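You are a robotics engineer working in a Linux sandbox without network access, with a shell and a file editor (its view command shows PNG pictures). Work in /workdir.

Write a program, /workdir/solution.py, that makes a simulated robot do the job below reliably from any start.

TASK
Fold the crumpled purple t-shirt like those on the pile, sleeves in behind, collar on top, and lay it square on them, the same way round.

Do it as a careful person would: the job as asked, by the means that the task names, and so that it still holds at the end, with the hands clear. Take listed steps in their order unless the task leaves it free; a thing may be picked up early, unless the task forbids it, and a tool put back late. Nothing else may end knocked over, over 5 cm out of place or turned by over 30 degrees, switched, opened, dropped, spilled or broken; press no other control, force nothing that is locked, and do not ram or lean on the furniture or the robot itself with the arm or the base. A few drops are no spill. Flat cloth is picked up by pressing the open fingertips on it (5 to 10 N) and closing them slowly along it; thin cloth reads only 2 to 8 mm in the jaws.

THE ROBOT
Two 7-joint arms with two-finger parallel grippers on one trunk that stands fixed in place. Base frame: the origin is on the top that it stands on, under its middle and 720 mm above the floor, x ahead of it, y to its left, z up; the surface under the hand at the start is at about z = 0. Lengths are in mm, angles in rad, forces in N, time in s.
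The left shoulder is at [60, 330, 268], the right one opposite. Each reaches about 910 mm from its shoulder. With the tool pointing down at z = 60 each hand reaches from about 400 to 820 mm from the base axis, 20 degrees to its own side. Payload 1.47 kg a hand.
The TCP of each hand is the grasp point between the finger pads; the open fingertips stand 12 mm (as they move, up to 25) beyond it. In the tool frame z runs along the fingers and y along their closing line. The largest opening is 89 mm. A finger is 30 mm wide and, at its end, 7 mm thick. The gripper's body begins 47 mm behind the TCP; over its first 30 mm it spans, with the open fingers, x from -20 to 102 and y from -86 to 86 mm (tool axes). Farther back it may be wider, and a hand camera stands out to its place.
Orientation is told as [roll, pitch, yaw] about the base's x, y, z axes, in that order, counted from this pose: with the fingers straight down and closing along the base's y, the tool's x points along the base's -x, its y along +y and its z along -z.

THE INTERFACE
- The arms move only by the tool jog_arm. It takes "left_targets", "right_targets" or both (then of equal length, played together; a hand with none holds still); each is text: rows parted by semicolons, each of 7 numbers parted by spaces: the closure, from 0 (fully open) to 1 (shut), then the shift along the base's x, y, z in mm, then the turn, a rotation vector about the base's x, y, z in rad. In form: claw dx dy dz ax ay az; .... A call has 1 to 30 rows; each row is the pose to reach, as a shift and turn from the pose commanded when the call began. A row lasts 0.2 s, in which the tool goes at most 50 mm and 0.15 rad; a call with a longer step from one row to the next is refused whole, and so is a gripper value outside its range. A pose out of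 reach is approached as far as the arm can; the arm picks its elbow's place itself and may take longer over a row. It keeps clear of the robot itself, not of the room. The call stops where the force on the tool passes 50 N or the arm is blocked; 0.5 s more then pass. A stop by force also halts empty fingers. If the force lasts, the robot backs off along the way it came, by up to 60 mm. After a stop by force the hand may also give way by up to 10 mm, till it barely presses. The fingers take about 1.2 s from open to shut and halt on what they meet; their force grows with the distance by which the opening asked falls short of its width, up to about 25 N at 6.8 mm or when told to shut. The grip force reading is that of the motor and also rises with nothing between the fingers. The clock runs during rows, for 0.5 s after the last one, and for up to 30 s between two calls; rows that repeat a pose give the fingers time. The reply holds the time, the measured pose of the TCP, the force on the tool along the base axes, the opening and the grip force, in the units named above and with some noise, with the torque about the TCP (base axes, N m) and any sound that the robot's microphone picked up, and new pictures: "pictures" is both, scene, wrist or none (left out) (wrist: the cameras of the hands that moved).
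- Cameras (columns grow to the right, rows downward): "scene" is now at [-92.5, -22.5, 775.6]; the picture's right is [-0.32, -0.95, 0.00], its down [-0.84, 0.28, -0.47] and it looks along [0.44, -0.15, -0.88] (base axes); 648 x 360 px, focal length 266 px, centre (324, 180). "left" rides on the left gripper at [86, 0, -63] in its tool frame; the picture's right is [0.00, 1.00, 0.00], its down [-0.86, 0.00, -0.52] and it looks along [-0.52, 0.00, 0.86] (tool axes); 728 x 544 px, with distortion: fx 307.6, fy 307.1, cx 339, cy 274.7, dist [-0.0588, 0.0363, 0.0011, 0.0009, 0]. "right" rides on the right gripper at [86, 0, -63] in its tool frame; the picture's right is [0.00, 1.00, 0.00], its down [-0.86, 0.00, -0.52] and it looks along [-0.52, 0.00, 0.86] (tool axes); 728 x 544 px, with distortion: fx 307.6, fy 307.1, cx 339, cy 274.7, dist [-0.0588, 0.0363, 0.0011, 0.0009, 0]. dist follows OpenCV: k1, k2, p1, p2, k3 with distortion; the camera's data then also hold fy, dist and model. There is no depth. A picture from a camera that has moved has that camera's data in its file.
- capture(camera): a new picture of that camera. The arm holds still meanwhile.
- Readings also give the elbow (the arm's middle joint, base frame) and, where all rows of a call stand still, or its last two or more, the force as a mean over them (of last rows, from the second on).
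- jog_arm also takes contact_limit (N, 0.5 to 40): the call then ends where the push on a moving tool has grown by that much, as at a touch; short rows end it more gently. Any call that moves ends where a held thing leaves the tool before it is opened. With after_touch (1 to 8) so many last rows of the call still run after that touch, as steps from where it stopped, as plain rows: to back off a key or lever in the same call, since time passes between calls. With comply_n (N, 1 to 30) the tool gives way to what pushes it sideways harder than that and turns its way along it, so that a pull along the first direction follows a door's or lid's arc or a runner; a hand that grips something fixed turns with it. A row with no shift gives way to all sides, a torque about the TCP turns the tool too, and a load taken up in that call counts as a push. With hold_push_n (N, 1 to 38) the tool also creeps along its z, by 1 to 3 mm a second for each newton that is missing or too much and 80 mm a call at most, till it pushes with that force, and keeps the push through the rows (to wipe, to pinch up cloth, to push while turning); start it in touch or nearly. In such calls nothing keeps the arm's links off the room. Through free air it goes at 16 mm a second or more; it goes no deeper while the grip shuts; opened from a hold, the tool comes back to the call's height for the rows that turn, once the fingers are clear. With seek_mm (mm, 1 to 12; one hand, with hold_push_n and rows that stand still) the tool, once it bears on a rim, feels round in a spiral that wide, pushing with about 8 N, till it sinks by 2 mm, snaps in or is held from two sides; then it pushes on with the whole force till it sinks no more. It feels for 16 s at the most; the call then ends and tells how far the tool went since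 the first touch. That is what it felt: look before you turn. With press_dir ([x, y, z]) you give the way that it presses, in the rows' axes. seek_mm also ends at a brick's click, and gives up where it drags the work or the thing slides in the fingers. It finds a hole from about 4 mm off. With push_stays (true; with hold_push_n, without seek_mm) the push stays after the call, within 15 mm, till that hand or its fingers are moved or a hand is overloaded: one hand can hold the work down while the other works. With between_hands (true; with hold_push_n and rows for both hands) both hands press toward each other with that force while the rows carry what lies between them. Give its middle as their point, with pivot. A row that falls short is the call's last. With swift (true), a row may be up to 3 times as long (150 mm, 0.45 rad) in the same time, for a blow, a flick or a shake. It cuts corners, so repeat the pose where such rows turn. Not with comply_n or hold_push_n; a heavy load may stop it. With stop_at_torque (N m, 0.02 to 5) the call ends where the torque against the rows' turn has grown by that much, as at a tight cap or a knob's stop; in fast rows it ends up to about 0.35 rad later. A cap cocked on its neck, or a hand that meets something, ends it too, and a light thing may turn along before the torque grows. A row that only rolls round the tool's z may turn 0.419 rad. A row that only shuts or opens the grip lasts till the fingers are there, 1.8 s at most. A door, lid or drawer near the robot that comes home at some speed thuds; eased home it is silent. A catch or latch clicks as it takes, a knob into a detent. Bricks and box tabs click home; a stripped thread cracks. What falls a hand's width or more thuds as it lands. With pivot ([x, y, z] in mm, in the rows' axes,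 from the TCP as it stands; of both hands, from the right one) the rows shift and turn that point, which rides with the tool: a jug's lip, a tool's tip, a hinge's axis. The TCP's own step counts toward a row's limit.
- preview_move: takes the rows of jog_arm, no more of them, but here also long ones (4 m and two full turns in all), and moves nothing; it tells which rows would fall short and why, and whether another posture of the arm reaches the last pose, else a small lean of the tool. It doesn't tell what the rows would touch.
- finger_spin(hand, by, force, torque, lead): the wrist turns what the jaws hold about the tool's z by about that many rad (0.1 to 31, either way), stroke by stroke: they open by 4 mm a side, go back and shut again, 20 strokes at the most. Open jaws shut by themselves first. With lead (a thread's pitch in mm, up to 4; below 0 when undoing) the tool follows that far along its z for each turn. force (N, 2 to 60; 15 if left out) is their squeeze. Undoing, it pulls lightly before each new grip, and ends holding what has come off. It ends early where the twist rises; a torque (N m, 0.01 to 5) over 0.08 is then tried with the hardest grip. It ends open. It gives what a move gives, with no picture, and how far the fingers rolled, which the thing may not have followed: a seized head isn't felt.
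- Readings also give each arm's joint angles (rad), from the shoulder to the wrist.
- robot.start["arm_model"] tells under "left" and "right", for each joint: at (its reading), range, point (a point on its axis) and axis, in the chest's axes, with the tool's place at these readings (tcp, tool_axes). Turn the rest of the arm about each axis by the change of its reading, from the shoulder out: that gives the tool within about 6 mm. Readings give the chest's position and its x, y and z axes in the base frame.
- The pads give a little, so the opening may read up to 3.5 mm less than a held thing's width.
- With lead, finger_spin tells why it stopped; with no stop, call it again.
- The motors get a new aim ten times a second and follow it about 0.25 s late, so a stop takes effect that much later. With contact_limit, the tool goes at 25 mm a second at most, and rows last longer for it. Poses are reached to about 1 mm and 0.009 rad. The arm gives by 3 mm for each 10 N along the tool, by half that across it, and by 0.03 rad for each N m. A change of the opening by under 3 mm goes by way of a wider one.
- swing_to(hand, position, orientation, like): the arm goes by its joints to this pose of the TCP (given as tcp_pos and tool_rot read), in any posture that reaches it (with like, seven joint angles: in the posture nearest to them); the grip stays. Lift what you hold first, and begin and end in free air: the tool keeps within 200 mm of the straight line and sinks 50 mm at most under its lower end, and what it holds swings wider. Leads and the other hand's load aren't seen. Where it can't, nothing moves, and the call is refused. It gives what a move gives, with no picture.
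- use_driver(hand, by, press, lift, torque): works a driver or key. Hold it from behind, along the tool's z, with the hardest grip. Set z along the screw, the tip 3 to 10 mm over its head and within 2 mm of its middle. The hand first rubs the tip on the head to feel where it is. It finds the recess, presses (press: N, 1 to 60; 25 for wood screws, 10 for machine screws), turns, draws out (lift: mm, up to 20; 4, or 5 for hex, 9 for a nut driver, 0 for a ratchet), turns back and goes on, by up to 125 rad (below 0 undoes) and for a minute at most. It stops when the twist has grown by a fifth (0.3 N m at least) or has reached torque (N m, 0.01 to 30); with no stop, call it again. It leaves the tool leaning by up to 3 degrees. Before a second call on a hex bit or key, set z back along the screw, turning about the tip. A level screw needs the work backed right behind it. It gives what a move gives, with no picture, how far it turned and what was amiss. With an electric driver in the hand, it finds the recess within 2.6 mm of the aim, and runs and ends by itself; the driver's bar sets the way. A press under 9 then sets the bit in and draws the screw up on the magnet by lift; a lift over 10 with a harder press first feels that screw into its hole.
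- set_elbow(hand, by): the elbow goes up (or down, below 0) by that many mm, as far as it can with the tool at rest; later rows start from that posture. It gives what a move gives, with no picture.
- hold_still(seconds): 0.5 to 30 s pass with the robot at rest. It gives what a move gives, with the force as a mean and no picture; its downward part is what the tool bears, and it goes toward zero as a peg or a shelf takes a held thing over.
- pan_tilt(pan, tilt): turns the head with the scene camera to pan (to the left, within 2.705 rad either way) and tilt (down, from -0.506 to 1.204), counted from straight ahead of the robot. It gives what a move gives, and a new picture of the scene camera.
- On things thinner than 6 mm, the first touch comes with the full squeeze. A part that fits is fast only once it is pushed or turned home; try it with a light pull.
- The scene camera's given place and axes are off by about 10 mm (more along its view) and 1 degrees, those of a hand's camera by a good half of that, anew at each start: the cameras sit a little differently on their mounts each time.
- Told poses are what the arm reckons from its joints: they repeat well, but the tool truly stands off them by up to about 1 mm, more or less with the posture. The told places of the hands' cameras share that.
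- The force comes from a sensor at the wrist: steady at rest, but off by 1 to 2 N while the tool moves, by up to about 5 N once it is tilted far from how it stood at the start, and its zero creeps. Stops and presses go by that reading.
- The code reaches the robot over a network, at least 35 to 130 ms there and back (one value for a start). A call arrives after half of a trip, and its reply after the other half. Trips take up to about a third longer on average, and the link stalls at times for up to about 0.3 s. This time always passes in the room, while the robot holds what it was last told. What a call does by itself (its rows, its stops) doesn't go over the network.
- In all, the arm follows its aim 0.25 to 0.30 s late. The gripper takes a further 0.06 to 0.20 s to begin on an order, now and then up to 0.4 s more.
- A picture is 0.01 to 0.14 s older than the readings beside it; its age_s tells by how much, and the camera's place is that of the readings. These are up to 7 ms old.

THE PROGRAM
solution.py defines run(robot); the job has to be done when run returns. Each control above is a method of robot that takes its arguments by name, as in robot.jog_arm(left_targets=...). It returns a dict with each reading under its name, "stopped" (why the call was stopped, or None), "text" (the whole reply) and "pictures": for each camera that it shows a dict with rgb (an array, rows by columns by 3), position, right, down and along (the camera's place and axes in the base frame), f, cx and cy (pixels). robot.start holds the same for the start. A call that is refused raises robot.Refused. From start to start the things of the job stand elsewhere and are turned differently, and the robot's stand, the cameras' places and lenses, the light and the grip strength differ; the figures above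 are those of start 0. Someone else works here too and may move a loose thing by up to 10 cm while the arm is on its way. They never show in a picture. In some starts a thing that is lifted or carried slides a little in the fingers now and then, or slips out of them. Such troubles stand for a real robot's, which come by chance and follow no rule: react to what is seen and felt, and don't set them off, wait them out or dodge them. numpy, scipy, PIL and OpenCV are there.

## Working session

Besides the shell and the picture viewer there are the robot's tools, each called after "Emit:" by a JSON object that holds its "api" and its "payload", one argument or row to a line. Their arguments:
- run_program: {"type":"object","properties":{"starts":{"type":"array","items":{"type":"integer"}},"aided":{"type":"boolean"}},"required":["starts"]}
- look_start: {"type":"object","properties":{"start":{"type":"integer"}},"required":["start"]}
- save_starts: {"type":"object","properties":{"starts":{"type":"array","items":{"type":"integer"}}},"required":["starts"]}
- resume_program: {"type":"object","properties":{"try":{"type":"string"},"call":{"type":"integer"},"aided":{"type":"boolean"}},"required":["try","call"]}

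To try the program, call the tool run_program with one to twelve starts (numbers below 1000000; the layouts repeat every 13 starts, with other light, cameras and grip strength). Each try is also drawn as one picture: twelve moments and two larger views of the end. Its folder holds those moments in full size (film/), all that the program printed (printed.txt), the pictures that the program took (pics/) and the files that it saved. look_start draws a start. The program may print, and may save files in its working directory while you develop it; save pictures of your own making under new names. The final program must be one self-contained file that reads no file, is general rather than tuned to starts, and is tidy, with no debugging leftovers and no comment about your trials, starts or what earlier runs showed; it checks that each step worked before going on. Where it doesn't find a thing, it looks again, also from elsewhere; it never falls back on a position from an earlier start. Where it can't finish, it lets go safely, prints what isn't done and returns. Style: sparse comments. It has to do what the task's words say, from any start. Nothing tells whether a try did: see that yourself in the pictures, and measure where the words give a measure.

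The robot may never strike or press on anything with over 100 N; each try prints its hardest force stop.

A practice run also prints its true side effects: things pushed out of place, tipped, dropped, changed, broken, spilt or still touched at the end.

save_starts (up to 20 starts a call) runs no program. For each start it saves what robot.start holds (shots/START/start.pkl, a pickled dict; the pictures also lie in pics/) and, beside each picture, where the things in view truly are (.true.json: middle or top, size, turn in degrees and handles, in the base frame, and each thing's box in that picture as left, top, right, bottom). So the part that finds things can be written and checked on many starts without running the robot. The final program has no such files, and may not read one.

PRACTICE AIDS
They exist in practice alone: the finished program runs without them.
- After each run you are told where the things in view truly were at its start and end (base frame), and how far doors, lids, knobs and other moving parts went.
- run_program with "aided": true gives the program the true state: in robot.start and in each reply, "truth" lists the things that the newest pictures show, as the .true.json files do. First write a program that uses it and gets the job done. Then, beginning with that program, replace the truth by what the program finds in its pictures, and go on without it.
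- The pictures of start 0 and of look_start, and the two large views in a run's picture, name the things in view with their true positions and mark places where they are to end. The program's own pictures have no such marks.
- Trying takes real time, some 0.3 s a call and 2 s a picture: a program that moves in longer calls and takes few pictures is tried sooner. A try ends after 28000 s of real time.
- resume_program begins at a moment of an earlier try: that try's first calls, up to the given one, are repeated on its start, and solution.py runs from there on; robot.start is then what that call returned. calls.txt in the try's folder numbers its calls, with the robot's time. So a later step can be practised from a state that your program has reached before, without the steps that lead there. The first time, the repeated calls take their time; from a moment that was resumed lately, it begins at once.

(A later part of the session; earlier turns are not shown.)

```bash
cd /workdir && cat src/c_plan.py
```

```text
SHOULDER_PINCHES, HEM_PINCHES = ((128, -59), (108, -52), (128, -80)), ((150, -448), (135, -440), (150, -425))
WAIST_PINCH, SIDE_PINCH = (153, WAIST), 110
WORK_SPOTS, HANGING = np.array([[240, 60], [240, -60]]), np.array([340, 0])
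TRAIL = patch((-570, -420, -150, 0), (30, 90, 80, 15))
SPREAD = (np.array([[-1], [1]]) * [228, 189, 150, 140, 70, 0, 90]).reshape(-1, 1), np.tile(
    [-135, -223, -280, -350, -345, -300, -260], 2)[:, None]
FLANKS = np.repeat([-188, -145, 145, 188], 2)[:, None], np.tile([WAIST - 25, WAIST + 15], 4)[:, None]
FLAT = patch((-LENGTH, -230, -210, -117, -39, 0), (HALF_WIDTH, HALF_WIDTH, 212, 267, 148, 56))
HALVED, SLEEVES = patch((-250, 0), (HALF_WIDTH, HALF_WIDTH)), patch((-205, -120, -50), (212, 262, HALF_WIDTH))
SPREAD_GRIPS = np.array(list(itertools.product((0, 60), (1, -1), (np.pi / 2, -np.pi / 2), (np.pi / 2, -np.pi / 2))))
GRIPS = np.array([(way, *cameras) for way in (1, -1) for cameras in ((0, np.pi), (0, 0), (np.pi, np.pi))])
FLAT_GRIPS = np.array([(heap, *grip) for heap in (0, 90) for grip in GRIPS])
SIDE_GRIPS = np.array(list(itertools.product((1, -1), (1, -1), (0, np.pi), (0, np.pi))))


class Room:
    """Where cloth may lie: on the table, clear of the robot, the pile and whatever else is there."""

    def __init__(self, table, things, pile):
        self.inside, self.clear = depth_in(table), -depth_in(things)
        self.off_pile = -depth_in(hull_mask(box(pile, PILE_HALF)))
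        self.firm = (self.inside > 22) & (self.off_pile > 55)

    def relief(self, points):
        return PILE_TOP * (sample(self.off_pile, points) < 25)

    def bare(self, points):
        return (sample(self.inside, points) > 20).all() and (sample(self.off_pile, points) > 25).all()

    def cost(self, firm, loose):
        """Firm points must lie flat and free; loose ones may droop over an edge or touch something."""
        costs = (excess(sample(self.inside, firm), 10, -35) + excess(sample(self.clear, firm), 30, -3)
                 + excess(sample(self.off_pile, firm), 40, 3),
                 excess(sample(self.inside, loose), 10, -90) + excess(sample(self.clear, loose), 25, -30)
                 + np.clip((35 - sample(self.off_pile, loose)) / 60, 0, 1))
        return sum(c.max(0) + c.mean(0) for c in costs)

    def brink(self, points):
        """Penalises letting go of cloth at the table's edge."""
        return excess(sample(self.inside, points), 35, 15).max(0)

    def drop_risk(self, a, b):
        """Penalises carrying cloth beyond the table's edge, or against the robot's own pole."""
        way = np.linspace(*np.broadcast_arrays(a, b), 5)
        return (excess(sample(self.inside, way), 20, -120) + excess(norm(way), 130, 65)).max(0)


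def awkward(a, b):
    """A rough measure of how hard it is to pinch these two points."""
    def cost(*points):
        reach = [norm(p - shoulder[:2]) for p, shoulder in zip(points, SHOULDERS)]
        return (sum(excess(r, 600, 790) + excess(r, 260, 170) for r in reach)
                + excess(unit(points[LEFT] - points[RIGHT])[..., 1], 0.3, -0.5))
    return np.minimum(cost(a, b), cost(b, a)) + sum(excess(p[..., 0], 160, 60) for p in (a, b))


def search(rng, ground, strain, choices, rough):
    """The least sum of ground(place) and strain(place, *choice), its place and its choice; rough guesses the strain."""
    x = rng.uniform([80, -700, -np.pi], [800, 700, np.pi], (12000, 3))
    place = Pose(x[:, :2], x[:, 2])
    x = np.repeat(x[np.argsort(ground(place) + rough(place))[:400]], 3, 0)
    pick = rng.integers(len(choices), size=len(x))
    for scale in (45, 30, 20, 12, 6, 0):
        place = Pose(x[:, :2], x[:, 2])
        cost = ground(place) + strain(place, *choices[pick].T)
        best = np.repeat(np.argsort(cost)[:25], 14)
        fresh = np.arange(len(best)) % 14 > 0
        x = x[best] + column(fresh) * rng.normal(size=(len(best), 3)) * [scale, scale, scale / 250]
        pick = np.where(fresh & (rng.random(len(x)) < 0.2), rng.integers(len(choices), size=len(x)), pick[best])
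    return cost.min(), Pose(x[0, :2], x[0, 2]), choices[pick[0]]


def viewpoint(points, z, height, avoid=None, hands=BOTH):
    """The hand and the states from which its camera sees these points best."""
    middle = (points.min(0) + points.max(0)) / 2
    camera, slant = (g.ravel() for g in np.meshgrid(np.arange(36) * np.pi / 18, (0, 0.2, 0.4, 0.6)))
    ahead, lean = heading(camera), 0.26 + slant
    back = height * np.tan(slant) + 86 * np.cos(lean) - 88 * np.sin(lean)
    level = z + height - 86 * np.sin(lean) - 88 * np.cos(lean)
    cost = excess(np.abs((points - middle) @ ahead.T).max(0) / height, 0.3, 0.55) + slant
    if avoid is not None:
        cost = cost + 2 * (np.cos(camera - avoid) > -0.3)
    choices = []
    for h in hands:
        state = one(h, middle - column(back) * ahead, level, camera, column(lean) * ahead)
        total = cost + effort((h,), [state], pinch=False) + excess(norm(Arm(h, state[:, h]).extra_lean), 0, 0.15)
        total += norm(middle - SHOULDERS[h, :2]) / 2000
        choices.append((total.min(), h, state[total.argmin()]))
    return min(choices, key=lambda choice: choice[0])[1:]


def either(way, a, b, z, cameras, ease=0):
    """States with the left hand at a and the right at b, or the reverse; ease turns them toward side by side."""
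    middle, half = (a + b) / 2, column(way) * (a - b) / 2
    skew = axis_of(half, -half) - np.pi / 2
    half = column(norm(half)) * heading(np.pi / 2 + skew - ease * (skew - np.clip(skew, -0.6, 0.6)))
    return two(middle + half, middle - half, z, cameras)


def bent(place, s, l, bend):
    """Points of a trail that bows sideways."""
    return place(s - 4 * bend * l / 570 * (1 + l / 570), l)


def trail_keys(hand, end, z, middle, place, camera, bend):
    """One hand lifts the shirt by an end until it hangs free, and lays it down in a line."""
    def key(at, z):
        swung = wrap(bearing(at - SHOULDERS[hand, :2]) - bearing(end - SHOULDERS[hand, :2]))
        return one(hand, at, z, camera + swung)
    return ([key(end, z), key((end + middle) / 2, max(z, 200)), key(middle, 600)]
            + [key(bent(place, 0, l, bend), z) for l, z in ((-570, 600), (-560, 540), (-370, 355), (-185, 185), (0, 18))])


def lay_keys(ends, middle, span, length, relief, place, way, *cameras, heap=0, short=0):
    """Both hands lift the shirt by two spots until that length hangs free, and lay it flat.

    Where room is scarce, some of it heaps up at the lower end (heap) or at the held end (short).
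    """
    centre, half = (ends[0] + ends[1]) / 2, (ends[0] - ends[1]) / 2
    middle = middle + unit(HANGING - middle) * min(norm(HANGING - middle), 100)
    top, slack = length + 85, min(span / norm(2 * half), 1)
    lift = [either(way, at + k * half, at - k * half, z, cameras, ease=ease) for at, k, z, ease in
            ((centre, 1, 0, 0), ((centre + middle) / 2, slack, 0.43 * top, 0.5), (middle, slack, top, 1))]
    across = np.where(place.s[..., 1] < 0, -span / 2, span / 2)
    length = length - heap
    first = relief(place(0, -length))
    last = np.max([relief(place(k * across, l)) for k in (-1, -0.5, 0, 0.5, 1) for l in (-short, -short - 50)], 0)
    lay = ((-length - 15, top), (-length - 15, length + 25 + first), (25 - length, length - 40 + first),
           (-short - last, 18 + last + short), (-short - last, 18 + last))
    return lift + [two(place(across, l), place(-across, l), z, cameras) for l, z in lay]


def turned_over(place, way):
    """Whether lay_keys turns the shirt over, if the first of its ends is at +s with the cloth toward -l."""
    return (way > 0) == (place.s[..., 1] < 0)


def pinch_effort(place, spots, room):
    """The effort of pinching the two spots (s, l) of a shirt laid at each of these places."""
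    a, b = (place(*spot)[..., None, :] for spot in spots)
    return np.minimum(effort(BOTH, [either(GRIPS[:, 0], a, b, 0, GRIPS.T[1:])], room.relief).min(-1), 4)


def mirrored(spot):
    return spot, (-spot[0], spot[1])


def side_keys(shirt, fold, z, target, side, way, *cameras):
    """Both hands lift the halved shirt along one side's crease; laid down to and fro, both sides end underneath."""
    def key(pose, s, z, ease=0):
        return either(way, pose(side * s, -48), pose(side * s, fold + 22), z, cameras, ease=ease)
    lay = ((45, 400), (45, 365), (-150, 165), (88, 16))
    return ([key(shirt, *k) for k in ((SIDE_PINCH, z), (90, z + 100), (0, PILE_TOP + 400, 1))]
            + [key(target, s, PILE_TOP + height) for s, height in lay])


def push_keys(hand, pile, axis, distance):
    """The open fingers push the pile along one of its own axes."""
    way = column(np.sign(distance)) * (pile.s, pile.l)[axis]
    touch = pile.at - way * (PILE_HALF[axis] + 15)
    return [one(hand, touch + way * column(d), -6, bearing(-way)) for d in (-30, np.abs(distance))]


def push_cost(hand, pile, axis, distance):
    keys = push_keys(hand, pile, axis, distance)
    slant = sum(excess(np.abs(Arm(hand, key[..., hand, :]).axes[..., 2, 1]), 0.03, 0.14) for key in keys)
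    return np.where(np.abs(distance) < 1, 0, effort((hand,), keys, pinch=False) + slant + 0.1)


def stacking_effort(pile):
    target = Pose(pile.at[..., None, :], pile.angle).shifted(0, PILE_HALF[1])
    return effort(BOTH, side_keys(target, WAIST, 0, target, *SIDE_GRIPS.T)[3:], pinch=False)


def out_of_reach(pile):
    return stacking_effort(pile).min(-1)


def in_the_way(pile):
    """How much the pile crowds the place where both hands can lay a shirt out."""
    gaps = [norm(np.maximum(np.abs(pile.local(spot)) - PILE_HALF, 0)) for spot in WORK_SPOTS]
    return np.maximum(165 - np.array(gaps), 0).mean(0) / 27


def plan_pushes(pile, table, things, trouble):
    """The pushes (axis, distance) that lessen the trouble with the pile's place; none if that is small."""
    best = (trouble(pile) - 1.0, [])
    if best[0] < 0:
        return []
    inside, clear = depth_in(table), -depth_in(things)
    steps = np.arange(-450, 451, 15.0)
    shifts = np.array(list(itertools.product(steps, steps)))
    s, l = patch(PILE_HALF[1] * np.array([-1, 1]), PILE_HALF[:1].repeat(2))
    for order in ((0, 1), (1, 0)):
        stops = [pile.shifted(*(shifts * k).T) for k in ((0, 0), np.eye(2)[order[0]], (1, 1))]
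        swept = np.concatenate([Pose(a.at + t * (b.at - a.at), pile.angle)(s, l)
                                for a, b in zip(stops, stops[1:]) for t in (0.35, 0.7, 1)])
        cost = (excess(sample(inside, swept), -5, -25) + excess(sample(clear, swept), 35, 5)).max(0)
        cost += np.abs(shifts).sum(1) / 800
        keep = np.argsort(cost)[:600]
        cost, moves, stops = cost[keep], shifts[keep], [Pose(stop.at[keep], pile.angle) for stop in stops]
        for axis, *legs in zip(order, stops, stops[1:]):
            for start, sign in zip(legs, (1, -1)):
                cost += np.min([push_cost(h, start, axis, sign * moves[:, axis]) for h in BOTH], 0)
        cost += trouble(stops[-1])
        if cost.min() < best[0]:
            best = (cost.min(), [(axis, moves[cost.argmin(), axis]) for axis in order if moves[cost.argmin(), axis]])
    print('dock', best)
    return best[1]
```

```bash
cd /workdir && cat src/d_job.py; cat src/z_dbg.py
```

```text
ROUNDS, CLAW, HOVER, HARDEST = 14, 0.5, 170, 2.8


def raised(state, mm):
    return state + [0, 0, mm, 0, 0, 0]


class Job:
    def __init__(self, robot):
        self.body = Body(robot)
        self.errors = np.zeros((2, 6))
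        self.seen = np.zeros((NX, NY), bool)
        self.pile = self.home = self.expected = None
        self.pushes, self.laid_by = [], []
        self.on_pile = self.trailed = False
        self.rng = np.random.default_rng(0)

    # Looking

    def picture(self, hand):
        pic = self.body.call('capture', camera=HANDS[hand])['pictures'][HANDS[hand]]
        return remounted(pic, self.errors[hand])

    def look(self, points, z, height, avoid=None, hands=BOTH):
        """A picture of these points from above, and the bearing of its camera."""
        hand, state = viewpoint(points, z, height, avoid, hands)
        self.body.travel(state)
        return self.picture(hand), state[hand, 3]

    def map_table(self, pics):
        for pic in pics:
            view = View([pic], 0)
            self.seen |= morph(view.kind == GREEN, cv2.MORPH_OPEN, 6) | view.cloth
        top = pieces(morph(self.seen, cv2.MORPH_CLOSE, 25), 1e5)
        if not top:
            raise Failed('the table was not seen')
        self.table = hull_mask(GRID[top[0]])
        robot = np.any([norm(GRID - at) < r for at, r in zip((*SHOULDERS[:, :2], 0), (64, 64, 52))], 0)
        self.things = robot | (~top[0] & (depth_in(self.table) > 45))

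    def scan(self):
        """Where the head camera sees purple cloth, the largest piece first."""
        self.body.travel(ASIDE)
        pics = [self.body.call('pan_tilt', pan=pan, tilt=1.0)['pictures']['scene'] for pan in (-0.6, 0.6)]
        self.map_table(pics)
        cloth = np.any([View([pic], 25).cloth for pic in pics], 0)
        return [GRID[part] for part in pieces(cloth & self.table, 4000)]

    def survey(self):
        """Calibrates the hand cameras, and finds the table, the pile and the shirt."""
        shots = [(h, self.body.robot.start['pictures'][HANDS[h]]) for h in BOTH]
        parts = self.scan()
        self.body.grip(BOTH, [CLAW])
        shots += [(h, self.picture(h)) for h in BOTH]
        middle = np.mean([part.mean(0) for part in parts[:2]] or [(400, 0)], 0)
        for h in BOTH:
            toward, avoid = middle - SHOULDERS[h, :2], None
            target = SHOULDERS[h, :2] + unit(toward) * np.clip(norm(toward), 380, 540)
            for height in (500, 400):
                try:
                    pic, avoid = self.look(target + np.outer([1, -1], unit(toward) * 250), 0, height, avoid, (h,))
                    shots.append((h, pic))
                except Failed as trouble:
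                    print(trouble)
        self.errors = mount_errors(shots)
        pics = [remounted(pic, self.errors[h]) for h, pic in shots]
        self.map_table(pics)
        pile, quality = max((find_pile(View([pic], 35)) for pic in pics), key=lambda fit: fit[1])
        if not any(map(self.locate_pile, ([box(pile, PILE_HALF)] if quality > 0.5 else []) + parts)):
            raise Failed('the pile was not found')
        self.expected = self.off_pile(parts)

    def off_pile(self, parts):
        rests = [part[(np.abs(self.pile.local(part)) > PILE_HALF + 45).any(1)] for part in parts]
        return max(rests, key=len) if any(len(rest) > 500 for rest in rests) else None

    def locate_pile(self, points=None):
        """Looks for the pile about these points, or where it last stood."""
        points, avoid = box(self.pile, PILE_HALF) if points is None else points, None
        for _ in range(3):
            pic, avoid = self.look(points, PILE_TOP, 330, avoid)
            pose, quality = find_pile(View([pic], 35))
            if quality > 0.5 and norm(pose.at - points.mean(0)) < 50:
                self.pile = pose
                return True
            if quality > 0.4:
                points, avoid = box(pose, PILE_HALF), None
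        return False

    def find_shirt(self):
        """A view that shows the whole shirt and no other cloth, or None."""
        free = self.table & ~morph(self.things, cv2.MORPH_DILATE, 12)
        for spot in ((420, 0), (420, 0), (300, 420), (300, -420)):
            if self.expected is None:
                self.expected = self.off_pile(self.scan())
            pics, points = [], spot + np.array([[200, 200], [-200, -200]]) if self.expected is None else self.expected
            for height in (np.clip(0.9 * np.ptp(points, axis=0).max(), 340, 520), 420, 420):
                pics.append(self.look(points, 0, height)[0])
                if (View(pics[-1:], 35).kind == GREEN)[hull_mask(box(self.pile, PILE_HALF - 20))].mean() > 0.06:
                    self.locate_pile()
                view = View(pics, 6).single_out(self.pile, free)
                if not view.cuts:
                    break
                points = GRID[view.cuts[0]]
            self.expected = GRID[view.cloth] if view.cloth.any() else None
            if self.expected is not None:
                return view
        return None

    # Handling

    def pinch(self, hands, state, view, claw=CLAW):
        above = raised(state, HOVER)
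        if len(hands) == 2:
            above[:, :2] += np.outer(SIDES, unit(state[LEFT, :2] - state[RIGHT, :2])) * 35
        self.body.travel(above)
        bare = View([self.picture(hands[0])], view.z).kind == GREEN
        if (bare & (depth_in(view.cloth) > 16)).sum() * RES ** 2 > 2500:
            raise Failed('the shirt has moved')
        self.body.glide(hands, [raised(state, 85), raised(state, 35), raised(state, 5)], claw, step=45)
        self.body.grip(hands, [*np.linspace(claw, 1, 4)[1:], 1], hold_push_n=6)
        if min(self.body.read(h, 'finger_gap') for h in hands) < 1.2:
            raise Failed('a pinch came up empty')

    def release(self, hands):
        self.body.grip(hands, [0.65])
        state = self.body.state()
        above = raised(state, 60)
        above[:, 2] = np.maximum(above[:, 2], HOVER)
        self.body.glide(hands, [raised(state, 50), above], step=45)

    def room(self, things=False):
        return Room(self.table, self.things | things, self.pile)

    def plan_trail(self, hand, end, z, middle, cameras):
        room, bends = self.room(), (0, -110, 110)

        def lying(place, bend):
            ends = [bent(place, 0, l, bend) for l in (0, -430, -520)]
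            return (room.cost(np.array(ends), bent(place, *TRAIL, bend)) + np.abs(bend) / 300
                    + (awkward(ends[0], ends[1]) + awkward(ends[0], ends[2])) / 2)

        def ground(place):
            return norm(place.at - end) / 3000 + room.drop_risk(middle, place(0, -570))

        def strain(place, camera, penalty, bend):
            keys = trail_keys(hand, end, z, middle, place, camera, bend)
            return lying(place, bend) + penalty + effort((hand,), keys, room.relief, z < 75)

        choices = np.array([(*camera, bend) for camera in cameras for bend in bends])
        cost, place, (camera, _, bend) = search(self.rng, ground, strain, choices,
                                                lambda place: np.min([lying(place, b) for b in bends], 0))
        return cost, hand, trail_keys(hand, end, z, middle, place, camera, bend), bent(place, *TRAIL, bend)[:, 0]

    def lay_trail(self, hand, keys, footprint):
        self.expected, self.laid_by, self.trailed = footprint, keys[-1][hand:hand + 1, :2], True
        self.body.glide((hand,), keys[:-4], step=40, rest=3)
        self.on_pile = False
        self.body.glide((hand,), keys[-4:])
        self.release((hand,))

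    def trail(self, view, ends=None, z=0):
        """Lets the shirt hang out from one hand."""
        points, plans = GRID[view.cloth], []
        middle = points.mean(0).astype(float)
        ends = np.array(ends or loose_ends(view.cloth, self.room().firm))
        ranks = np.arange(len(ends)) + self.trailed * self.rng.uniform(0, 2.5, len(ends))
        ranks += [9 * (len(self.laid_by) == 1 and self.was_held(end)) for end in ends]
        for rank, end in enumerate(ends[np.argsort(ranks)[:4]]):
            turns = np.arange(8) * np.pi / 4
            cameras = np.stack([bearing(end - middle) + turns, 0.4 * np.abs(np.cos(turns))], 1)
            for h in BOTH:
                if norm(end - SHOULDERS[h, :2]) < 830:
                    cost, *plan = self.plan_trail(h, end, z, middle, cameras)
                    plans.append((cost + 0.5 * rank, *plan))
            if plans and min(plan[0] for plan in plans) < 1.5 + 0.5 * rank:
                break
        if not plans:
            raise Failed('the shirt is out of reach')
        _, hand, keys, place = min(plans, key=lambda plan: plan[0])
        self.pinch((hand,), keys[0], view)
        self.lay_trail(hand, keys[1:], place)
        return True

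    def was_held(self, end):
        return any(norm(end - other) < 60 for other in self.laid_by)

    def pull(self):
        along = unit(self.body.read(LEFT, 'tcp_pos') - self.body.read(RIGHT, 'tcp_pos'))
        return (self.body.read(RIGHT, 'wrist_force') - self.body.read(LEFT, 'wrist_force')) @ along / 2

    def plan_spread(self, ends, middle, span, widest):
        room = self.room()
        across, along = patch((-230, -135, 0), (185, 228, widest / 2))
        cases = [[(215 * k, -138), (12 * k, -298)] for k in (1, -1)] + [mirrored((150, -305))]

        def ground(place):
            return (norm(place(0, -200) - middle) / 3000 + room.brink(place(column([-145, 145]), -320))
                    + room.drop_risk(middle, place(0, -365)) + room.drop_risk(place(-200, -365), place(200, -365)))

        def lying(place, short):
            return (room.cost(place(*SPREAD), place(across, np.minimum(along, -short))) + short / 200
                    + room.brink(place(column([-110, 110]), -40 - short)))

        def rough(place):
            return (np.min([lying(place, k) + awkward(place(widest / 2, -k), place(-widest / 2, -k)) for k in (0, 60)], 0)
                    + np.mean([awkward(place(*a), place(*b)) for a, b in cases], 0))

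        def keys(width, place, short, *grip):
            return lay_keys(ends, middle, width, 350, room.relief, place, *grip, short=short)

        def strain(place, short, *grip):
            efforts = [effort(BOTH, keys(width, place, short, *grip), room.relief) for width in {span, widest}]
            return (lying(place, short) + 1.5 * np.max(efforts, 0)
                    + np.mean([pinch_effort(place, spots, room) for spots in cases], 0))

        _, place, choice = search(self.rng, ground, strain, SPREAD_GRIPS, rough)
        return place, lambda width: keys(width, place, *choice)

    def spread(self, view):
        """Lifts the shirt by two far ends, draws it taut and lays it down."""
        middle, room = GRID[view.cloth].mean(0).astype(float), self.room()
        pairs = [ends for ends in itertools.combinations(loose_ends(view.cloth, room.firm), 2)
                 if norm(ends[0] - ends[1]) > 350 and not all(map(self.was_held, ends))]
        for ends in sorted(pairs, key=lambda e: 30 * awkward(*e) - norm(e[0] - e[1]))[:2]:
            span = 0.97 * norm(ends[0] - ends[1])
            widest = max(span, min(span + 130, 545))
            place, keys_for = self.plan_spread(ends, middle, span, widest)
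            keys = keys_for(span)
            if effort(BOTH, keys, room.relief) < HARDEST:
                break
        else:
            return False
        self.pinch(BOTH, keys[0], view)
        self.expected = place(*patch((-350, 0), (150, 280)))[:, 0]
        self.body.glide(BOTH, keys[1:4], step=38, rest=4)
        slack = self.pull()
        while span < widest - 5 and self.pull() < slack + 0.7:
            span = min(span + 20, widest)
            keys = keys_for(span)
            self.body.glide(BOTH, keys[3:4], rest=2)
        self.body.glide(BOTH, keys[4:])
        self.release(BOTH)
        self.laid_by = keys[-1][:, :2]
        return True

    def lay(self, view, keys, footprint):
        self.pinch(BOTH, keys[0], view)
        self.expected, self.laid_by = footprint[:, 0], []
        self.body.glide(BOTH, keys[1:4], step=36, rest=4)
        self.body.glide(BOTH, keys[4:], step=30)
        self.release(BOTH)
        return True

    def plan_flat(self, shirt, spot, face_up):
        """Lifts the shirt by the spot and its mirror image at the shoulders or the hem; face_up is a likelihood."""
        room, (s, l) = self.room(), spot
        by_hem = l < WAIST
        ends = [shirt(*spot) for spot in mirrored(spot)][::-1 if by_hem else 1]
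        length, other_end = (-l, SHOULDER_PINCHES[0]) if by_hem else (LENGTH + l, HEM_PINCHES[0])
        middle = shirt(0, WAIST)

        def laid(place):
            return (place.reversed() if by_hem else place).shifted(0, -l)

        def lying(place, heap):
            across, along = FLAT
            along = np.minimum(along, -heap) if by_hem else np.maximum(along, heap - LENGTH)
            word = sample(room.off_pile, laid(place)(0, LETTERS))
            return (room.cost(laid(place)(*FLANKS), laid(place)(across, along)) + excess(word, 40, -40) + heap / 300
                    + room.drop_risk(middle, place(0, heap - length)))

        def rough(place):
            return (np.minimum(lying(place, 0), lying(place, 90)) + awkward(place(s, 0), place(-s, 0))
                    + awkward(*(laid(place)(*p) for p in mirrored(WAIST_PINCH))))

        def keys(place, heap, *grip):
            return lay_keys(ends, middle, 2 * s, length, room.relief, place, *grip, heap=heap)

        def strain(place, heap, *grip):
            down = np.where(turned_over(place, grip[0]), face_up, 1 - face_up)
            fold, again = (pinch_effort(laid(place), mirrored(p), room) for p in (WAIST_PINCH, other_end))
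            return (lying(place, heap) + 1.5 * effort(BOTH, keys(place, heap, *grip), room.relief)
                    + (1 - down) * fold + down * (3.5 + again + heap / 40))

        cost, place, choice = search(self.rng, lambda p: norm(laid(p)(0, WAIST) - middle) / 3000, strain, FLAT_GRIPS,
                                     rough)
        return cost, keys(place, *choice), laid(place)(*FLAT)

    def flatten(self, view):
        """Lays the shirt out flat, face up if it can, once its shoulders or its hem lie open."""
        options, plans, room = [], [], self.room()
        shoulders, hem = find_shoulders(view), find_hem(view)
        if shoulders:
            key = sample(view.kind == YELLOW, shoulders(*patch((KEYCAP - 25, KEYCAP + 35), (30, 30)))).mean()
            options.append((shoulders, SHOULDER_PINCHES, float(key > 0.1)))
        if hem:
            word = sample(view.white, hem(*patch((LETTERS - 15, LETTERS + 15), (45, 45)))).mean()
            hidden = len(self.laid_by) and not (view.yellow & view.cloth).any()
            options.append((hem, HEM_PINCHES, 1 if word > 0.25 else 0.5 if hidden else 0))
        for shirt, spots, face_up in options:
            usable = [(s, l) for s, l in spots if room.bare(shirt(s * SIDES, l))]
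            plans += [self.plan_flat(shirt, spot, face_up) for spot in usable[:1]]
        for _, keys, footprint in sorted(plans, key=lambda plan: plan[0]):
            if effort(BOTH, keys, room.relief) < HARDEST:
                return self.lay(view, keys, footprint)
        return False

    def dock(self):
        """Where the pile will stand once it is within reach, and what it sweeps on its way there."""
        pushes, stop, swept = plan_pushes(self.pile, self.table, self.things, out_of_reach), self.pile, False
        for axis, distance in pushes:
            start, stop = stop, stop.shifted(*np.eye(2)[axis] * distance)
            swept = swept | hull_mask(np.vstack([box(start, PILE_HALF + 10), box(stop, PILE_HALF + 10)]))
        return stop, swept

    def fold_half(self, view):
        """Lifts the shirt by both sides of its waist, and lays it down with its lower half behind the chest."""
        found = find_face(view)
        if found is None:
            return False
        shirt, edges = found
        pile, swept = self.dock()
        room, target = self.room(swept), pile.shifted(0, PILE_HALF[1])
        ends, middle = shirt(edges + [21, -21], WAIST), shirt(0, WAIST)
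        choices = np.array([(*a, *b) for a in GRIPS[:3, 1:] for b in SIDE_GRIPS[np.argsort(stacking_effort(pile))[:4]]])

        def laid(place):
            return place.reversed().shifted(0, -WAIST)

        def ground(place):
            return (room.cost(laid(place)(*HALVED), laid(place)(*SLEEVES)) + norm(place.at - middle) / 3000
                    + room.drop_risk(middle, place(0, WAIST)))

        def keys(place, *cameras):
            way = np.where(turned_over(place, 1), -1, 1)
            return lay_keys(ends, middle, norm(ends[0] - ends[1]), -WAIST, room.relief, place, way, *cameras)

        def strain(place, *choice):
            return (1.5 * effort(BOTH, keys(place, *choice[:2]), room.relief)
                    + effort(BOTH, side_keys(laid(place), WAIST, 0, target, *choice[2:])))

        _, place, choice = search(self.rng, ground, strain, choices, lambda p: awkward(p(150, -60), p(-150, -60)))
        if effort(BOTH, keys(place, *choice[:2]), room.relief) > HARDEST or not room.bare(ends):
            return False
        return self.lay(view, keys(place, *choice[:2]), laid(place)(*patch((-250, 0), (260, 260))))

    def push(self, axis, distance):
        hand = min(BOTH, key=lambda h: push_cost(h, self.pile, axis, distance))
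        start, stop = push_keys(hand, self.pile, axis, distance)
        self.body.travel(raised(start, HOVER))
        self.body.grip((hand,), [0])
        self.body.glide((hand,), [raised(start, 60), start], step=45)
        self.body.glide((hand,), [stop], step=16)
        back = stop + 20 * join(heading(stop[:, 3]), [0, 0, 0, 0])
        self.body.glide((hand,), [back, raised(back, HOVER)], step=45)
        self.pile = self.pile.shifted(*np.eye(2)[axis] * distance)
        if self.on_pile:
            self.pile = find_packet(self.view_packet(), self.pile)[1]
        else:
            self.locate_pile()

    def move_pile(self, view, trouble):
        pushes = plan_pushes(self.pile, self.table, self.things | view.cloth, trouble)
        for axis, distance in pushes:
            self.home = self.home or self.pile
            self.pushes.append(axis)
            self.push(axis, distance)
        return bool(pushes)

    def make_room(self, view):
        return not self.pushes and self.move_pile(view, lambda pile: in_the_way(pile) + out_of_reach(pile) / 99)

    def fold_sides(self, view):
        """Carries the halved shirt to the pile, and folds its sides under as it lays it there."""
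        found = find_half(view)
        if found is None:
            return False
        self.locate_pile()
        self.move_pile(view, out_of_reach)
        shirt, fold, top = found
        target = self.pile.shifted(0, 5 - (fold + top) / 2)
        costs = effort(BOTH, side_keys(shirt, fold, 0, target, *SIDE_GRIPS.T), self.room().relief)
        print('side', costs)
        if costs.min() > HARDEST + 1:
            return False
        keys = side_keys(shirt, fold, 0, target, *SIDE_GRIPS[costs.argmin()])
        self.pinch(BOTH, keys[0], view, 0.4)
        self.expected = None
        self.body.glide(BOTH, keys[1:4], step=34, rest=3)
        self.on_pile = True
        self.body.glide(BOTH, keys[4:], step=28)
        self.release(BOTH)
        return True

    def view_packet(self):
        return View([self.look(box(self.pile, PILE_HALF), PILE_TOP, 380)[0]], PILE_TOP + 16)

    def inspect(self, limit=1):
        """Whether the shirt lies neatly on the pile; if not, it is taken off again."""
        view = self.view_packet()
        view.cloth = find_packet(view, self.pile)[0]
        if untidiness(view, GRID[view.cloth], self.pile) <= limit:
            return True
        print('the shirt does not lie neatly on the pile')
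        corners = sorted(box(self.pile, PILE_HALF - 28), key=lambda corner: -sample(depth_in(self.table), corner))
        self.trail(view, corners, PILE_TOP + 8)
        return False

    def pat(self):
        """Presses down the two corners of the fold."""
        for side in (1, -1):
            spot, cameras = self.pile(side * 78, -88), np.arange(12) * np.pi / 6
            hand, state = min(((h, one(h, spot, PILE_TOP + 30, c)) for h in BOTH for c in cameras),
                              key=lambda choice: effort(choice[:1], choice[1:]))
            self.body.travel(raised(state, 120))
            self.body.glide((hand,), [raised(state, 45), state], 0.7, step=25)
            self.body.grip((hand,), [0.7] * 8, hold_push_n=5)
            self.body.glide((hand,), [raised(state, 120)], step=45)

    def return_pile(self):
        for axis in self.pushes[::-1] * 2:
            distance = self.pile.local(self.home.at)[axis]
            if abs(distance) > 22:
                self.push(axis, distance - 6 * np.sign(distance))
        if self.home and norm(self.pile.at - self.home.at) > 45:
            raise Failed('the pile is not back in its place')
        self.pushes, self.home = [], None

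    def recover(self):
        """Lays down whatever still hangs from a hand, and lifts the hands clear."""
        body, state = self.body, self.body.state()
        holding = [h for h in BOTH if body.claws[h] > 0.9 and body.read(h, 'finger_gap') > 1.5 and state[h, 2] > 100]
        if holding:
            hand = max(holding, key=lambda h: body.read(h, 'finger_gap'))
            try:
                if body.claws[1 - hand] > 0.9:
                    self.release((1 - hand,))
                body.travel(np.where(column(np.equal(BOTH, hand)), body.state(), ASIDE), detour=False)
                at, z, camera = state[hand, :2], *state[hand, 2:4]
                _, _, keys, place = self.plan_trail(hand, at, z, at, np.array([[camera, 0]]))
                return self.lay_trail(hand, keys[2:], place)
            except Failed as trouble:
                print(trouble)
        state = body.state()
        busy = tuple(h for h in BOTH if body.claws[h] > 0.9 or state[h, 2] < 120)
        for h in busy:
            try:
                self.release((h,))
            except Failed as trouble:
                print(trouble)

    def work(self):
        """Each round takes the furthest step that the shirt's state allows and that hasn't kept failing."""
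        self.survey()
        steps = ((self.make_room, 1), (self.fold_sides, 2), (self.fold_half, 2), (self.flatten, 3), (self.spread, 2),
                 (self.trail, ROUNDS))
        tries = np.zeros(len(steps))
        for _ in range(ROUNDS):
            try:
                if not self.on_pile:
                    view = self.find_shirt()
                    if view is None and self.inspect():
                        print('the shirt was not found')
                        break
                    for rank, (step, limit) in enumerate(steps if view else ()):
                        tries[rank] += 1
                        if tries[rank] <= limit and step(view):
                            tries[:rank] = 0
                            break
                        tries[rank] -= 1
                if self.on_pile and self.inspect():
                    self.return_pile()
                    self.pat()
                    if self.inspect(1.2):
                        return
            except Failed as trouble:
                print(trouble)
                self.recover()
        raise Failed('the shirt is not folded')


def run(robot):
    job = Job(robot)
    for stage in (job.work, job.return_pile, lambda: job.body.travel(ASIDE)):
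        try:
            stage()
        except Failed as trouble:
            print(f'Not done: {trouble}')


import os as _os, re as _re, time as _time, traceback as _tb
_LOG = open('log.txt', 'w')
np.set_printoptions(precision=2, suppress=True, linewidth=200)
def print(*a, **k):
    _LOG.write(' '.join(str(x) for x in a) + '\n'); _LOG.flush()
class _Spy:
    def __init__(s, r): s.r, s.start, s.Refused, s.n, s.truth = r, r.start, r.Refused, 0, r.start.get('truth')
    def __getattr__(s, name):
        def f(**k):
            t = _time.time()
            try: l = getattr(s.r, name)(**k)
            except s.Refused as e:
                print('   !! refused', name, e, {a: np.round(b, 2).tolist() for a, b in k.items() if isinstance(b, list)}); raise
            s.n += 1
            if 'left_tcp_pos' in l:
                print(f"#{s.n} {name} real {_time.time()-t:.0f} t={l['time']}", *[f"{h[0].upper()} {l[h+'_tcp_pos']} g{l[h+'_finger_gap']} F{l[h+'_wrist_force']} q3={l[h+'_joint angles'][2]:.2f} q7={l[h+'_joint angles'][6]:.2f}" for h in HANDS], l.get('stopped') or '')
            extra = [x for x in l['text'].split('\n') if x and not _re.match(r'(time|(left|right)_(tcp|tool|wrist|ft|finger|grip|joint|elbow|mean)|chest|head pan|stopped in|(left|right) joints allow)', x)]
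            if extra: print('   >>', ' | '.join(extra)[:400])
            if l.get('truth'):
                s.truth = l['truth']
                if l.get('pictures'):
                    for t in l['truth']:
                        if t['name'] == 'purple t-shirt': print('   truth', {a: t[a] for a in ('own_corners', 'neck', 'lies_open', 'top_z', 'corners')})
                        elif t['name'].startswith('folded'): print('   truth pile', t['centre'], t['yaw'])
            return l
        return f
_run = run
def run(robot):
    global SPY
    SPY = _Spy(robot)
    try: _run(SPY)
    except Exception: print(_tb.format_exc())
    print('cpu', _time.process_time())
def _logged(name, show):
    f = globals()[name]
    def g(*a, **k):
        r = f(*a, **k); print(name, show(r, a)); return r
    globals()[name] = g
_logged('search', lambda r, a: f'{r[0]:.2f} ground {float(a[1](Pose(r[1].at[None], np.array([r[1].angle])))[0]):.2f} {r[1].at.round()} {np.degrees(r[1].angle):.0f} {r[2]}')
_logged('mount_errors', lambda r, a: r * [57, 57, 57, 1, 1, 1])
def _why(hands, keys, relief):
    out = []
    for i, k in enumerate(keys):
        k = k.reshape(2, 6); arms = [Arm(h, k[h]) for h in BOTH]
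        t = {'clash': clash(*arms)}
        for h in hands:
            a = arms[h]; t['strain%d' % h] = a.strain; t['lean%d' % h] = (k[h, 2] < 75) * excess(norm(a.extra_lean), 0.1, 0.75)
            if relief: t['relief%d' % h] = excess((a.balls[9:12, 2] - RADII[9:12] - relief(a.balls[9:12])).min(), 18, -2) + excess(k[h, 2] - relief(k[h]), -10, -35)
            if i == 0: t['tilt%d' % h] = excess(abs(a.axes[2, 1]), 0.03, 0.3)
        out += [f'{i}:{n}={float(v):.1f}' + (f'(q7 {arms[int(n[-1])].joints[6]:.1f})' if n[:2] == 'st' else '') for n, v in t.items() if v > 0.5]
    return ' '.join(out)
_search, _effort = search, effort
def search(rng, ground, strain, choices, rough):
    global effort
    r = _search(rng, ground, strain, choices, rough)
    if r[0] > 2:
        effort = lambda hands, keys, relief=None, pinch=True: (len(keys) > 1 and print('why', _why(hands, keys, relief)), _effort(hands, keys, relief, pinch))[1]
        strain(r[1], *r[2]); effort = _effort
    return r

for _n in ('find_shoulders', 'find_hem'):
    _logged(_n, lambda r, a: r and f'{r.at.round()} {np.degrees(r.angle):.0f}')
def _method(name):
    f = getattr(Job, name)
    def g(s, *a, **k):
        t = s.body.now['time']; r = f(s, *a, **k)
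        if r: print('VIEW' if name == 'find_shirt' else 'DID', name, t, s.body.now['time'], len(r.eyes) if name == 'find_shirt' else '')
        return r
    setattr(Job, name, g)
for _n in ('find_shirt', 'trail', 'spread', 'flatten', 'fold_half', 'fold_sides', 'make_room'): _method(_n)
```

View /workdir/v/b.png

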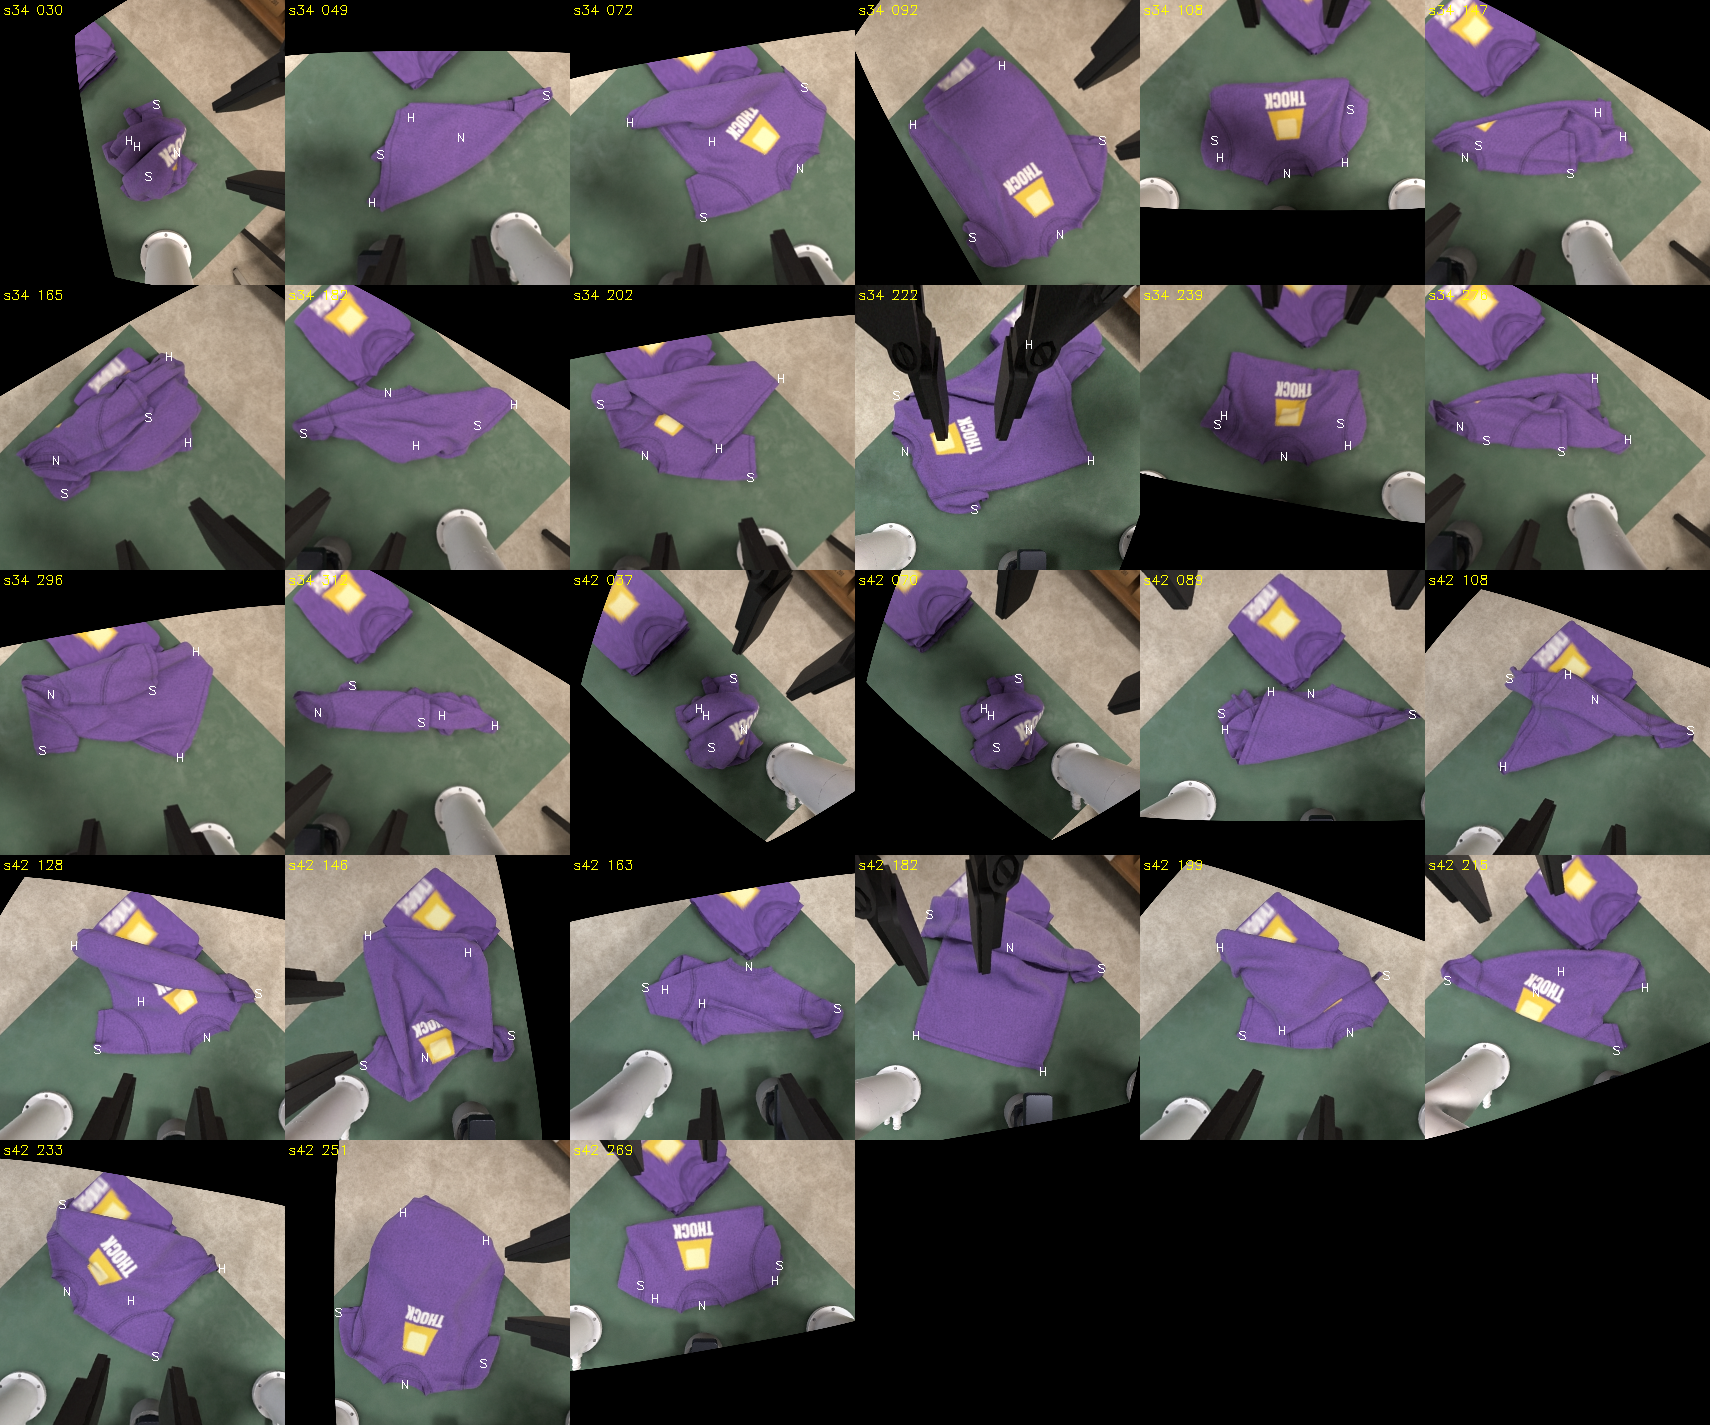

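```bash
cd /workdir && cat fin.py rounds.py lg.sh; sh lg.sh 020 34; ls runs | tail -15
```

```text
import sys,re,glob,json
from tools import *
# fin.py out run starts: the last pictures of the packet on the pile, in the pile's frame
out,run=sys.argv[1],sys.argv[2]; ims=[]
for k in sys.argv[3].split(','):
    d=f'runs/{run}_start{k}'; T=open(d+'/log.txt').read(); m=re.search(r'mount_errors \[\[(.*?)\]\n \[(.*?)\]\]',T)
    err=np.array([[float(x) for x in g.split()] for g in m.groups()])/[57,57,57,1,1,1]
    exec(''.join(open(f'src/{n}.py').read() for n in ('a_arm','b_see')))
    pics=sorted(glob.glob(d+'/pics/*.png')); nums=[int(p.split('/')[-1][:3]) for p in pics if 'scene' not in p]; caps=[x for x in nums if nums.count(x)==1]
    for l in T.split('\n'):
        if '>> taken' in l: n=caps.pop(0)
        m=re.match(r'   truth pile (\[.*\]) (.*)',l)
        if m and eval(m.group(1))[2]>20: pile=(*eval(m.group(1))[:2],float(m.group(2)))
        if l.startswith('inspect'):
            f=[p for p in pics if int(p.split('/')[-1][:3])==n][-1]; pic=remounted(load(f),err[int('right' in f)])
            P=Pose(pile[:2],np.radians(pile[2]+90)); r=0.75; u=np.arange(-180,180,r); S,L=np.meshgrid(u,-u)
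            uv=project(pic,join(P(S,L),55).astype(np.float32)); im=cv2.remap(pic['rgb'],uv,None,cv2.INTER_CUBIC)[:,:,::-1].copy()
            im=np.clip(im*(150/np.median(im[140:340,140:340].max(2))),0,255).astype(np.uint8)
            for sx in (-1,1):
                for sy in (-1,1): cv2.drawMarker(im,(int((180+sx*107.5)/r),int((180+sy*122)/r)),(0,255,255),0,12)
            cv2.putText(im,f's{k} {n}',(3,14),0,0.5,(0,255,255),1); ims.append(im)
cv2.imwrite(out,grid(ims,min(4,len(ims)))); print(len(ims))
import sys,re,glob
from tools import *
# rounds.py out run start [first n]: the rectified picture that each round started from
out,run=sys.argv[1],sys.argv[2]; ims=[]
first=int(sys.argv[4]) if len(sys.argv)>4 else 0; N=int(sys.argv[5]) if len(sys.argv)>5 else 99
for k in sys.argv[3].split(','):
    d=f'runs/{run}_start{k}'; L=open(d+'/log.txt').read().split('\n'); n=0; last=None; r=0; mid=None; got=[]
    calls=open(d+'/calls.txt').read().split('\n')
    pics=sorted(glob.glob(d+'/pics/*.png'))
    nums=[int(p.split('/')[-1][:3]) for p in pics if 'scene' not in p]; caps=[x for x in nums if nums.count(x)==1]
    for i,l in enumerate(L):
        if '>> taken' in l: n=caps.pop(0)
        m=re.search(r"own_corners': (\[\[.*?\]\]).*neck': (\[.*?\])",l)
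        if m: cs=np.array(eval(m.group(1))); neck=eval(m.group(2))
        if re.match('VIEW',l) and n!=last:
            last=n; f=[p for p in pics if int(p.split('/')[-1][:3])<=n+0][-1]
            got.append((f,cs,neck,l))
    for f,cs,neck,l in got[first:first+N]:
        c=cs[:,:2].mean(0); R=370; res=2.6
        im=top(load(f),c[0]-R,c[0]+R,c[1]-R,c[1]+R,res,6)[:,:,::-1].copy()
        for p,t in zip([*cs,neck],'HHSSN'):
            cv2.putText(im,t,(int((c[1]+R-p[1])/res)-4,int((c[0]+R-p[0])/res)+4),0,0.4,(255,255,255),1)
        cv2.putText(im,f's{k} '+f.split('/')[-1][:3],(3,14),0,0.45,(0,255,255),1); ims.append(im)
cv2.imwrite(out,grid(ims,6)); print(len(ims))
# lg.sh run starts...
r=$1; shift
for k in "$@"; do echo "== $k"; grep -v '^#\|truth\|taken\|^why\|mount\|^ \[\|^cpu\|None$\|^side\|^dock\|   >>' runs/${r}_start$k/log.txt | sed 's/np.float[0-9]*//g; s/search \([0-9.]*\) .*/S\1/; s/VIEW find_shirt [0-9.]* /\nV /; s/DID \([a-z_]*\) .*/\U\1/; s/\([0-9]\.[0-9][0-9]\)[0-9]*/\1/g; s/find_//' | tr '\n' '|' | sed 's/||/\n/g' | cut -c1-400; echo; done
== 34
|V 45.2 1|S0.46|S0.18|TRAIL
V 81.4 1|S2.24|SPREAD
V 124.4 1|half -249.27 7.08 41.53 -158.01 191.05 -174.94 253.91|face 0.47 [  0.   168.83] [0.]|shoulders [ 307. -324.] -129|S1.53|FLATTEN
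V 165.7 1|half -272.40 -3.82 151.64 -204.77 171.31 -226.44 208.65|face 0.52 [-204.82  171.35] [0.]|S1.45|FOLD_HALF
V 204.1 1|half -248.59 7.61 2.76 -178.28 189.77 -208.48 221.32|FOLD_SIDES|inspect [-109.03 -173.33] [ 96.77 125.09] [[0.17, 0.44, 0.48], [0.04, 0.55, 0.15], [2.18, 1.59, -0.01], [0.47, 0.07, 0.09]] [(0.43)]|the shirt does not lie neatly on the pile|S0.28|S0.23|TRAIL
V 288.2 1|S2.25|SPREAD
V 322.7 1|S0.25|S0.16|TRAIL
V 357.5 1|face 0.00 [0. 0.] [0.04]|S2.07|SPREAD
V 393.7 1|shoulders [290. -20.] 147|S2.34|FLATTEN
V 446.0 2|half -328.08 40.67 40.65 -293.09 82.46 -373.65 158.85|face 0.40 [-165.97  151.54] [0.]|S1.11|FOLD_HALF
V 487.1 1|half -265.12 -2.02 5.73 -161.33 171.50 -196.28 215.91|FOLD_SIDES|inspect [-113.66 -165.72] [ 95.69 118.54] [[0.1, 0.47, 0.27], [0.24, 0.73, 0.37], [1.86, 1.15, 0.03], [0.51, 0.05, 0.14]] [(0.49)]|the shirt does not lie neatly on the pile|S0.28|S0.23|TRAIL
V 573.8 1|S1.91|SPREAD
V 613.8 1|S0.24|S0.11|TRAIL
V 647.3 1|S2.12|SPREAD|Not done: the shirt is not folded|

019_start23
019_start24
019_start3
020_start155
020_start22
020_start26
020_start27
020_start29
020_start31
020_start32
020_start34
020_start36
020_start37
020_start42
020_start49
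```

```bash
cd /workdir && python fin.py v/a.png 020 34,32,26,49,31,37 && grep -n "FOLD\|DID\|^side\|^half" runs/020_start34/log.txt | head -30
```

```text
12
62:DID trail 45.2 75.5 
89:DID spread 81.4 118.2 
97:half -249.27829852637433 7.0842805805185805 41.53107577260026 -158.01972968719696 191.05718956919063 -174.9435247612651 253.91989025842074
116:DID flatten 124.4 157.6 
126:half -272.408099899291 -3.8252718244888557 151.64652410044647 -204.778661348249 171.3105042052668 -226.4417826130654 208.65778341929112
142:DID fold_half 165.7 196.6 
149:half -248.59438873044596 7.619869787903146 2.7682784141748016 -178.28541442272672 189.7705655602206 -208.4808247377483 221.3289397542461
156:side [21.25 11.71 21.08 10.65  5.19 11.2   7.7  11.25 20.73  9.79 20.88 10.36  0.85 10.54  1.01 10.45]
171:DID fold_sides 204.1 238.4 
197:DID trail 245.6 282.2 
224:DID spread 288.2 317.1 
251:DID trail 322.7 352.4 
280:DID spread 357.5 386.7 
305:DID flatten 393.7 431.0 
317:half -328.08825177121406 40.671952969200966 40.652927557586764 -293.0946507457153 82.46347122292013 -373.65180558758266 158.85883860155263
334:DID fold_half 446.0 479.6 
343:half -265.1214444183144 -2.0207123224852723 5.730992049345716 -161.33167076419352 171.5082529476637 -196.28374612282963 215.91226770396761
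350:side [21.19 10.96 20.69 10.43  1.9  11.52  3.91 11.56 20.86 10.09 20.83 10.51  0.83 11.47  1.69 11.46]
366:DID fold_sides 487.1 523.9 
392:DID trail 532.1 567.8 
418:DID spread 573.8 606.6 
444:DID trail 613.8 643.1 
471:DID spread 647.3 679.3 
```

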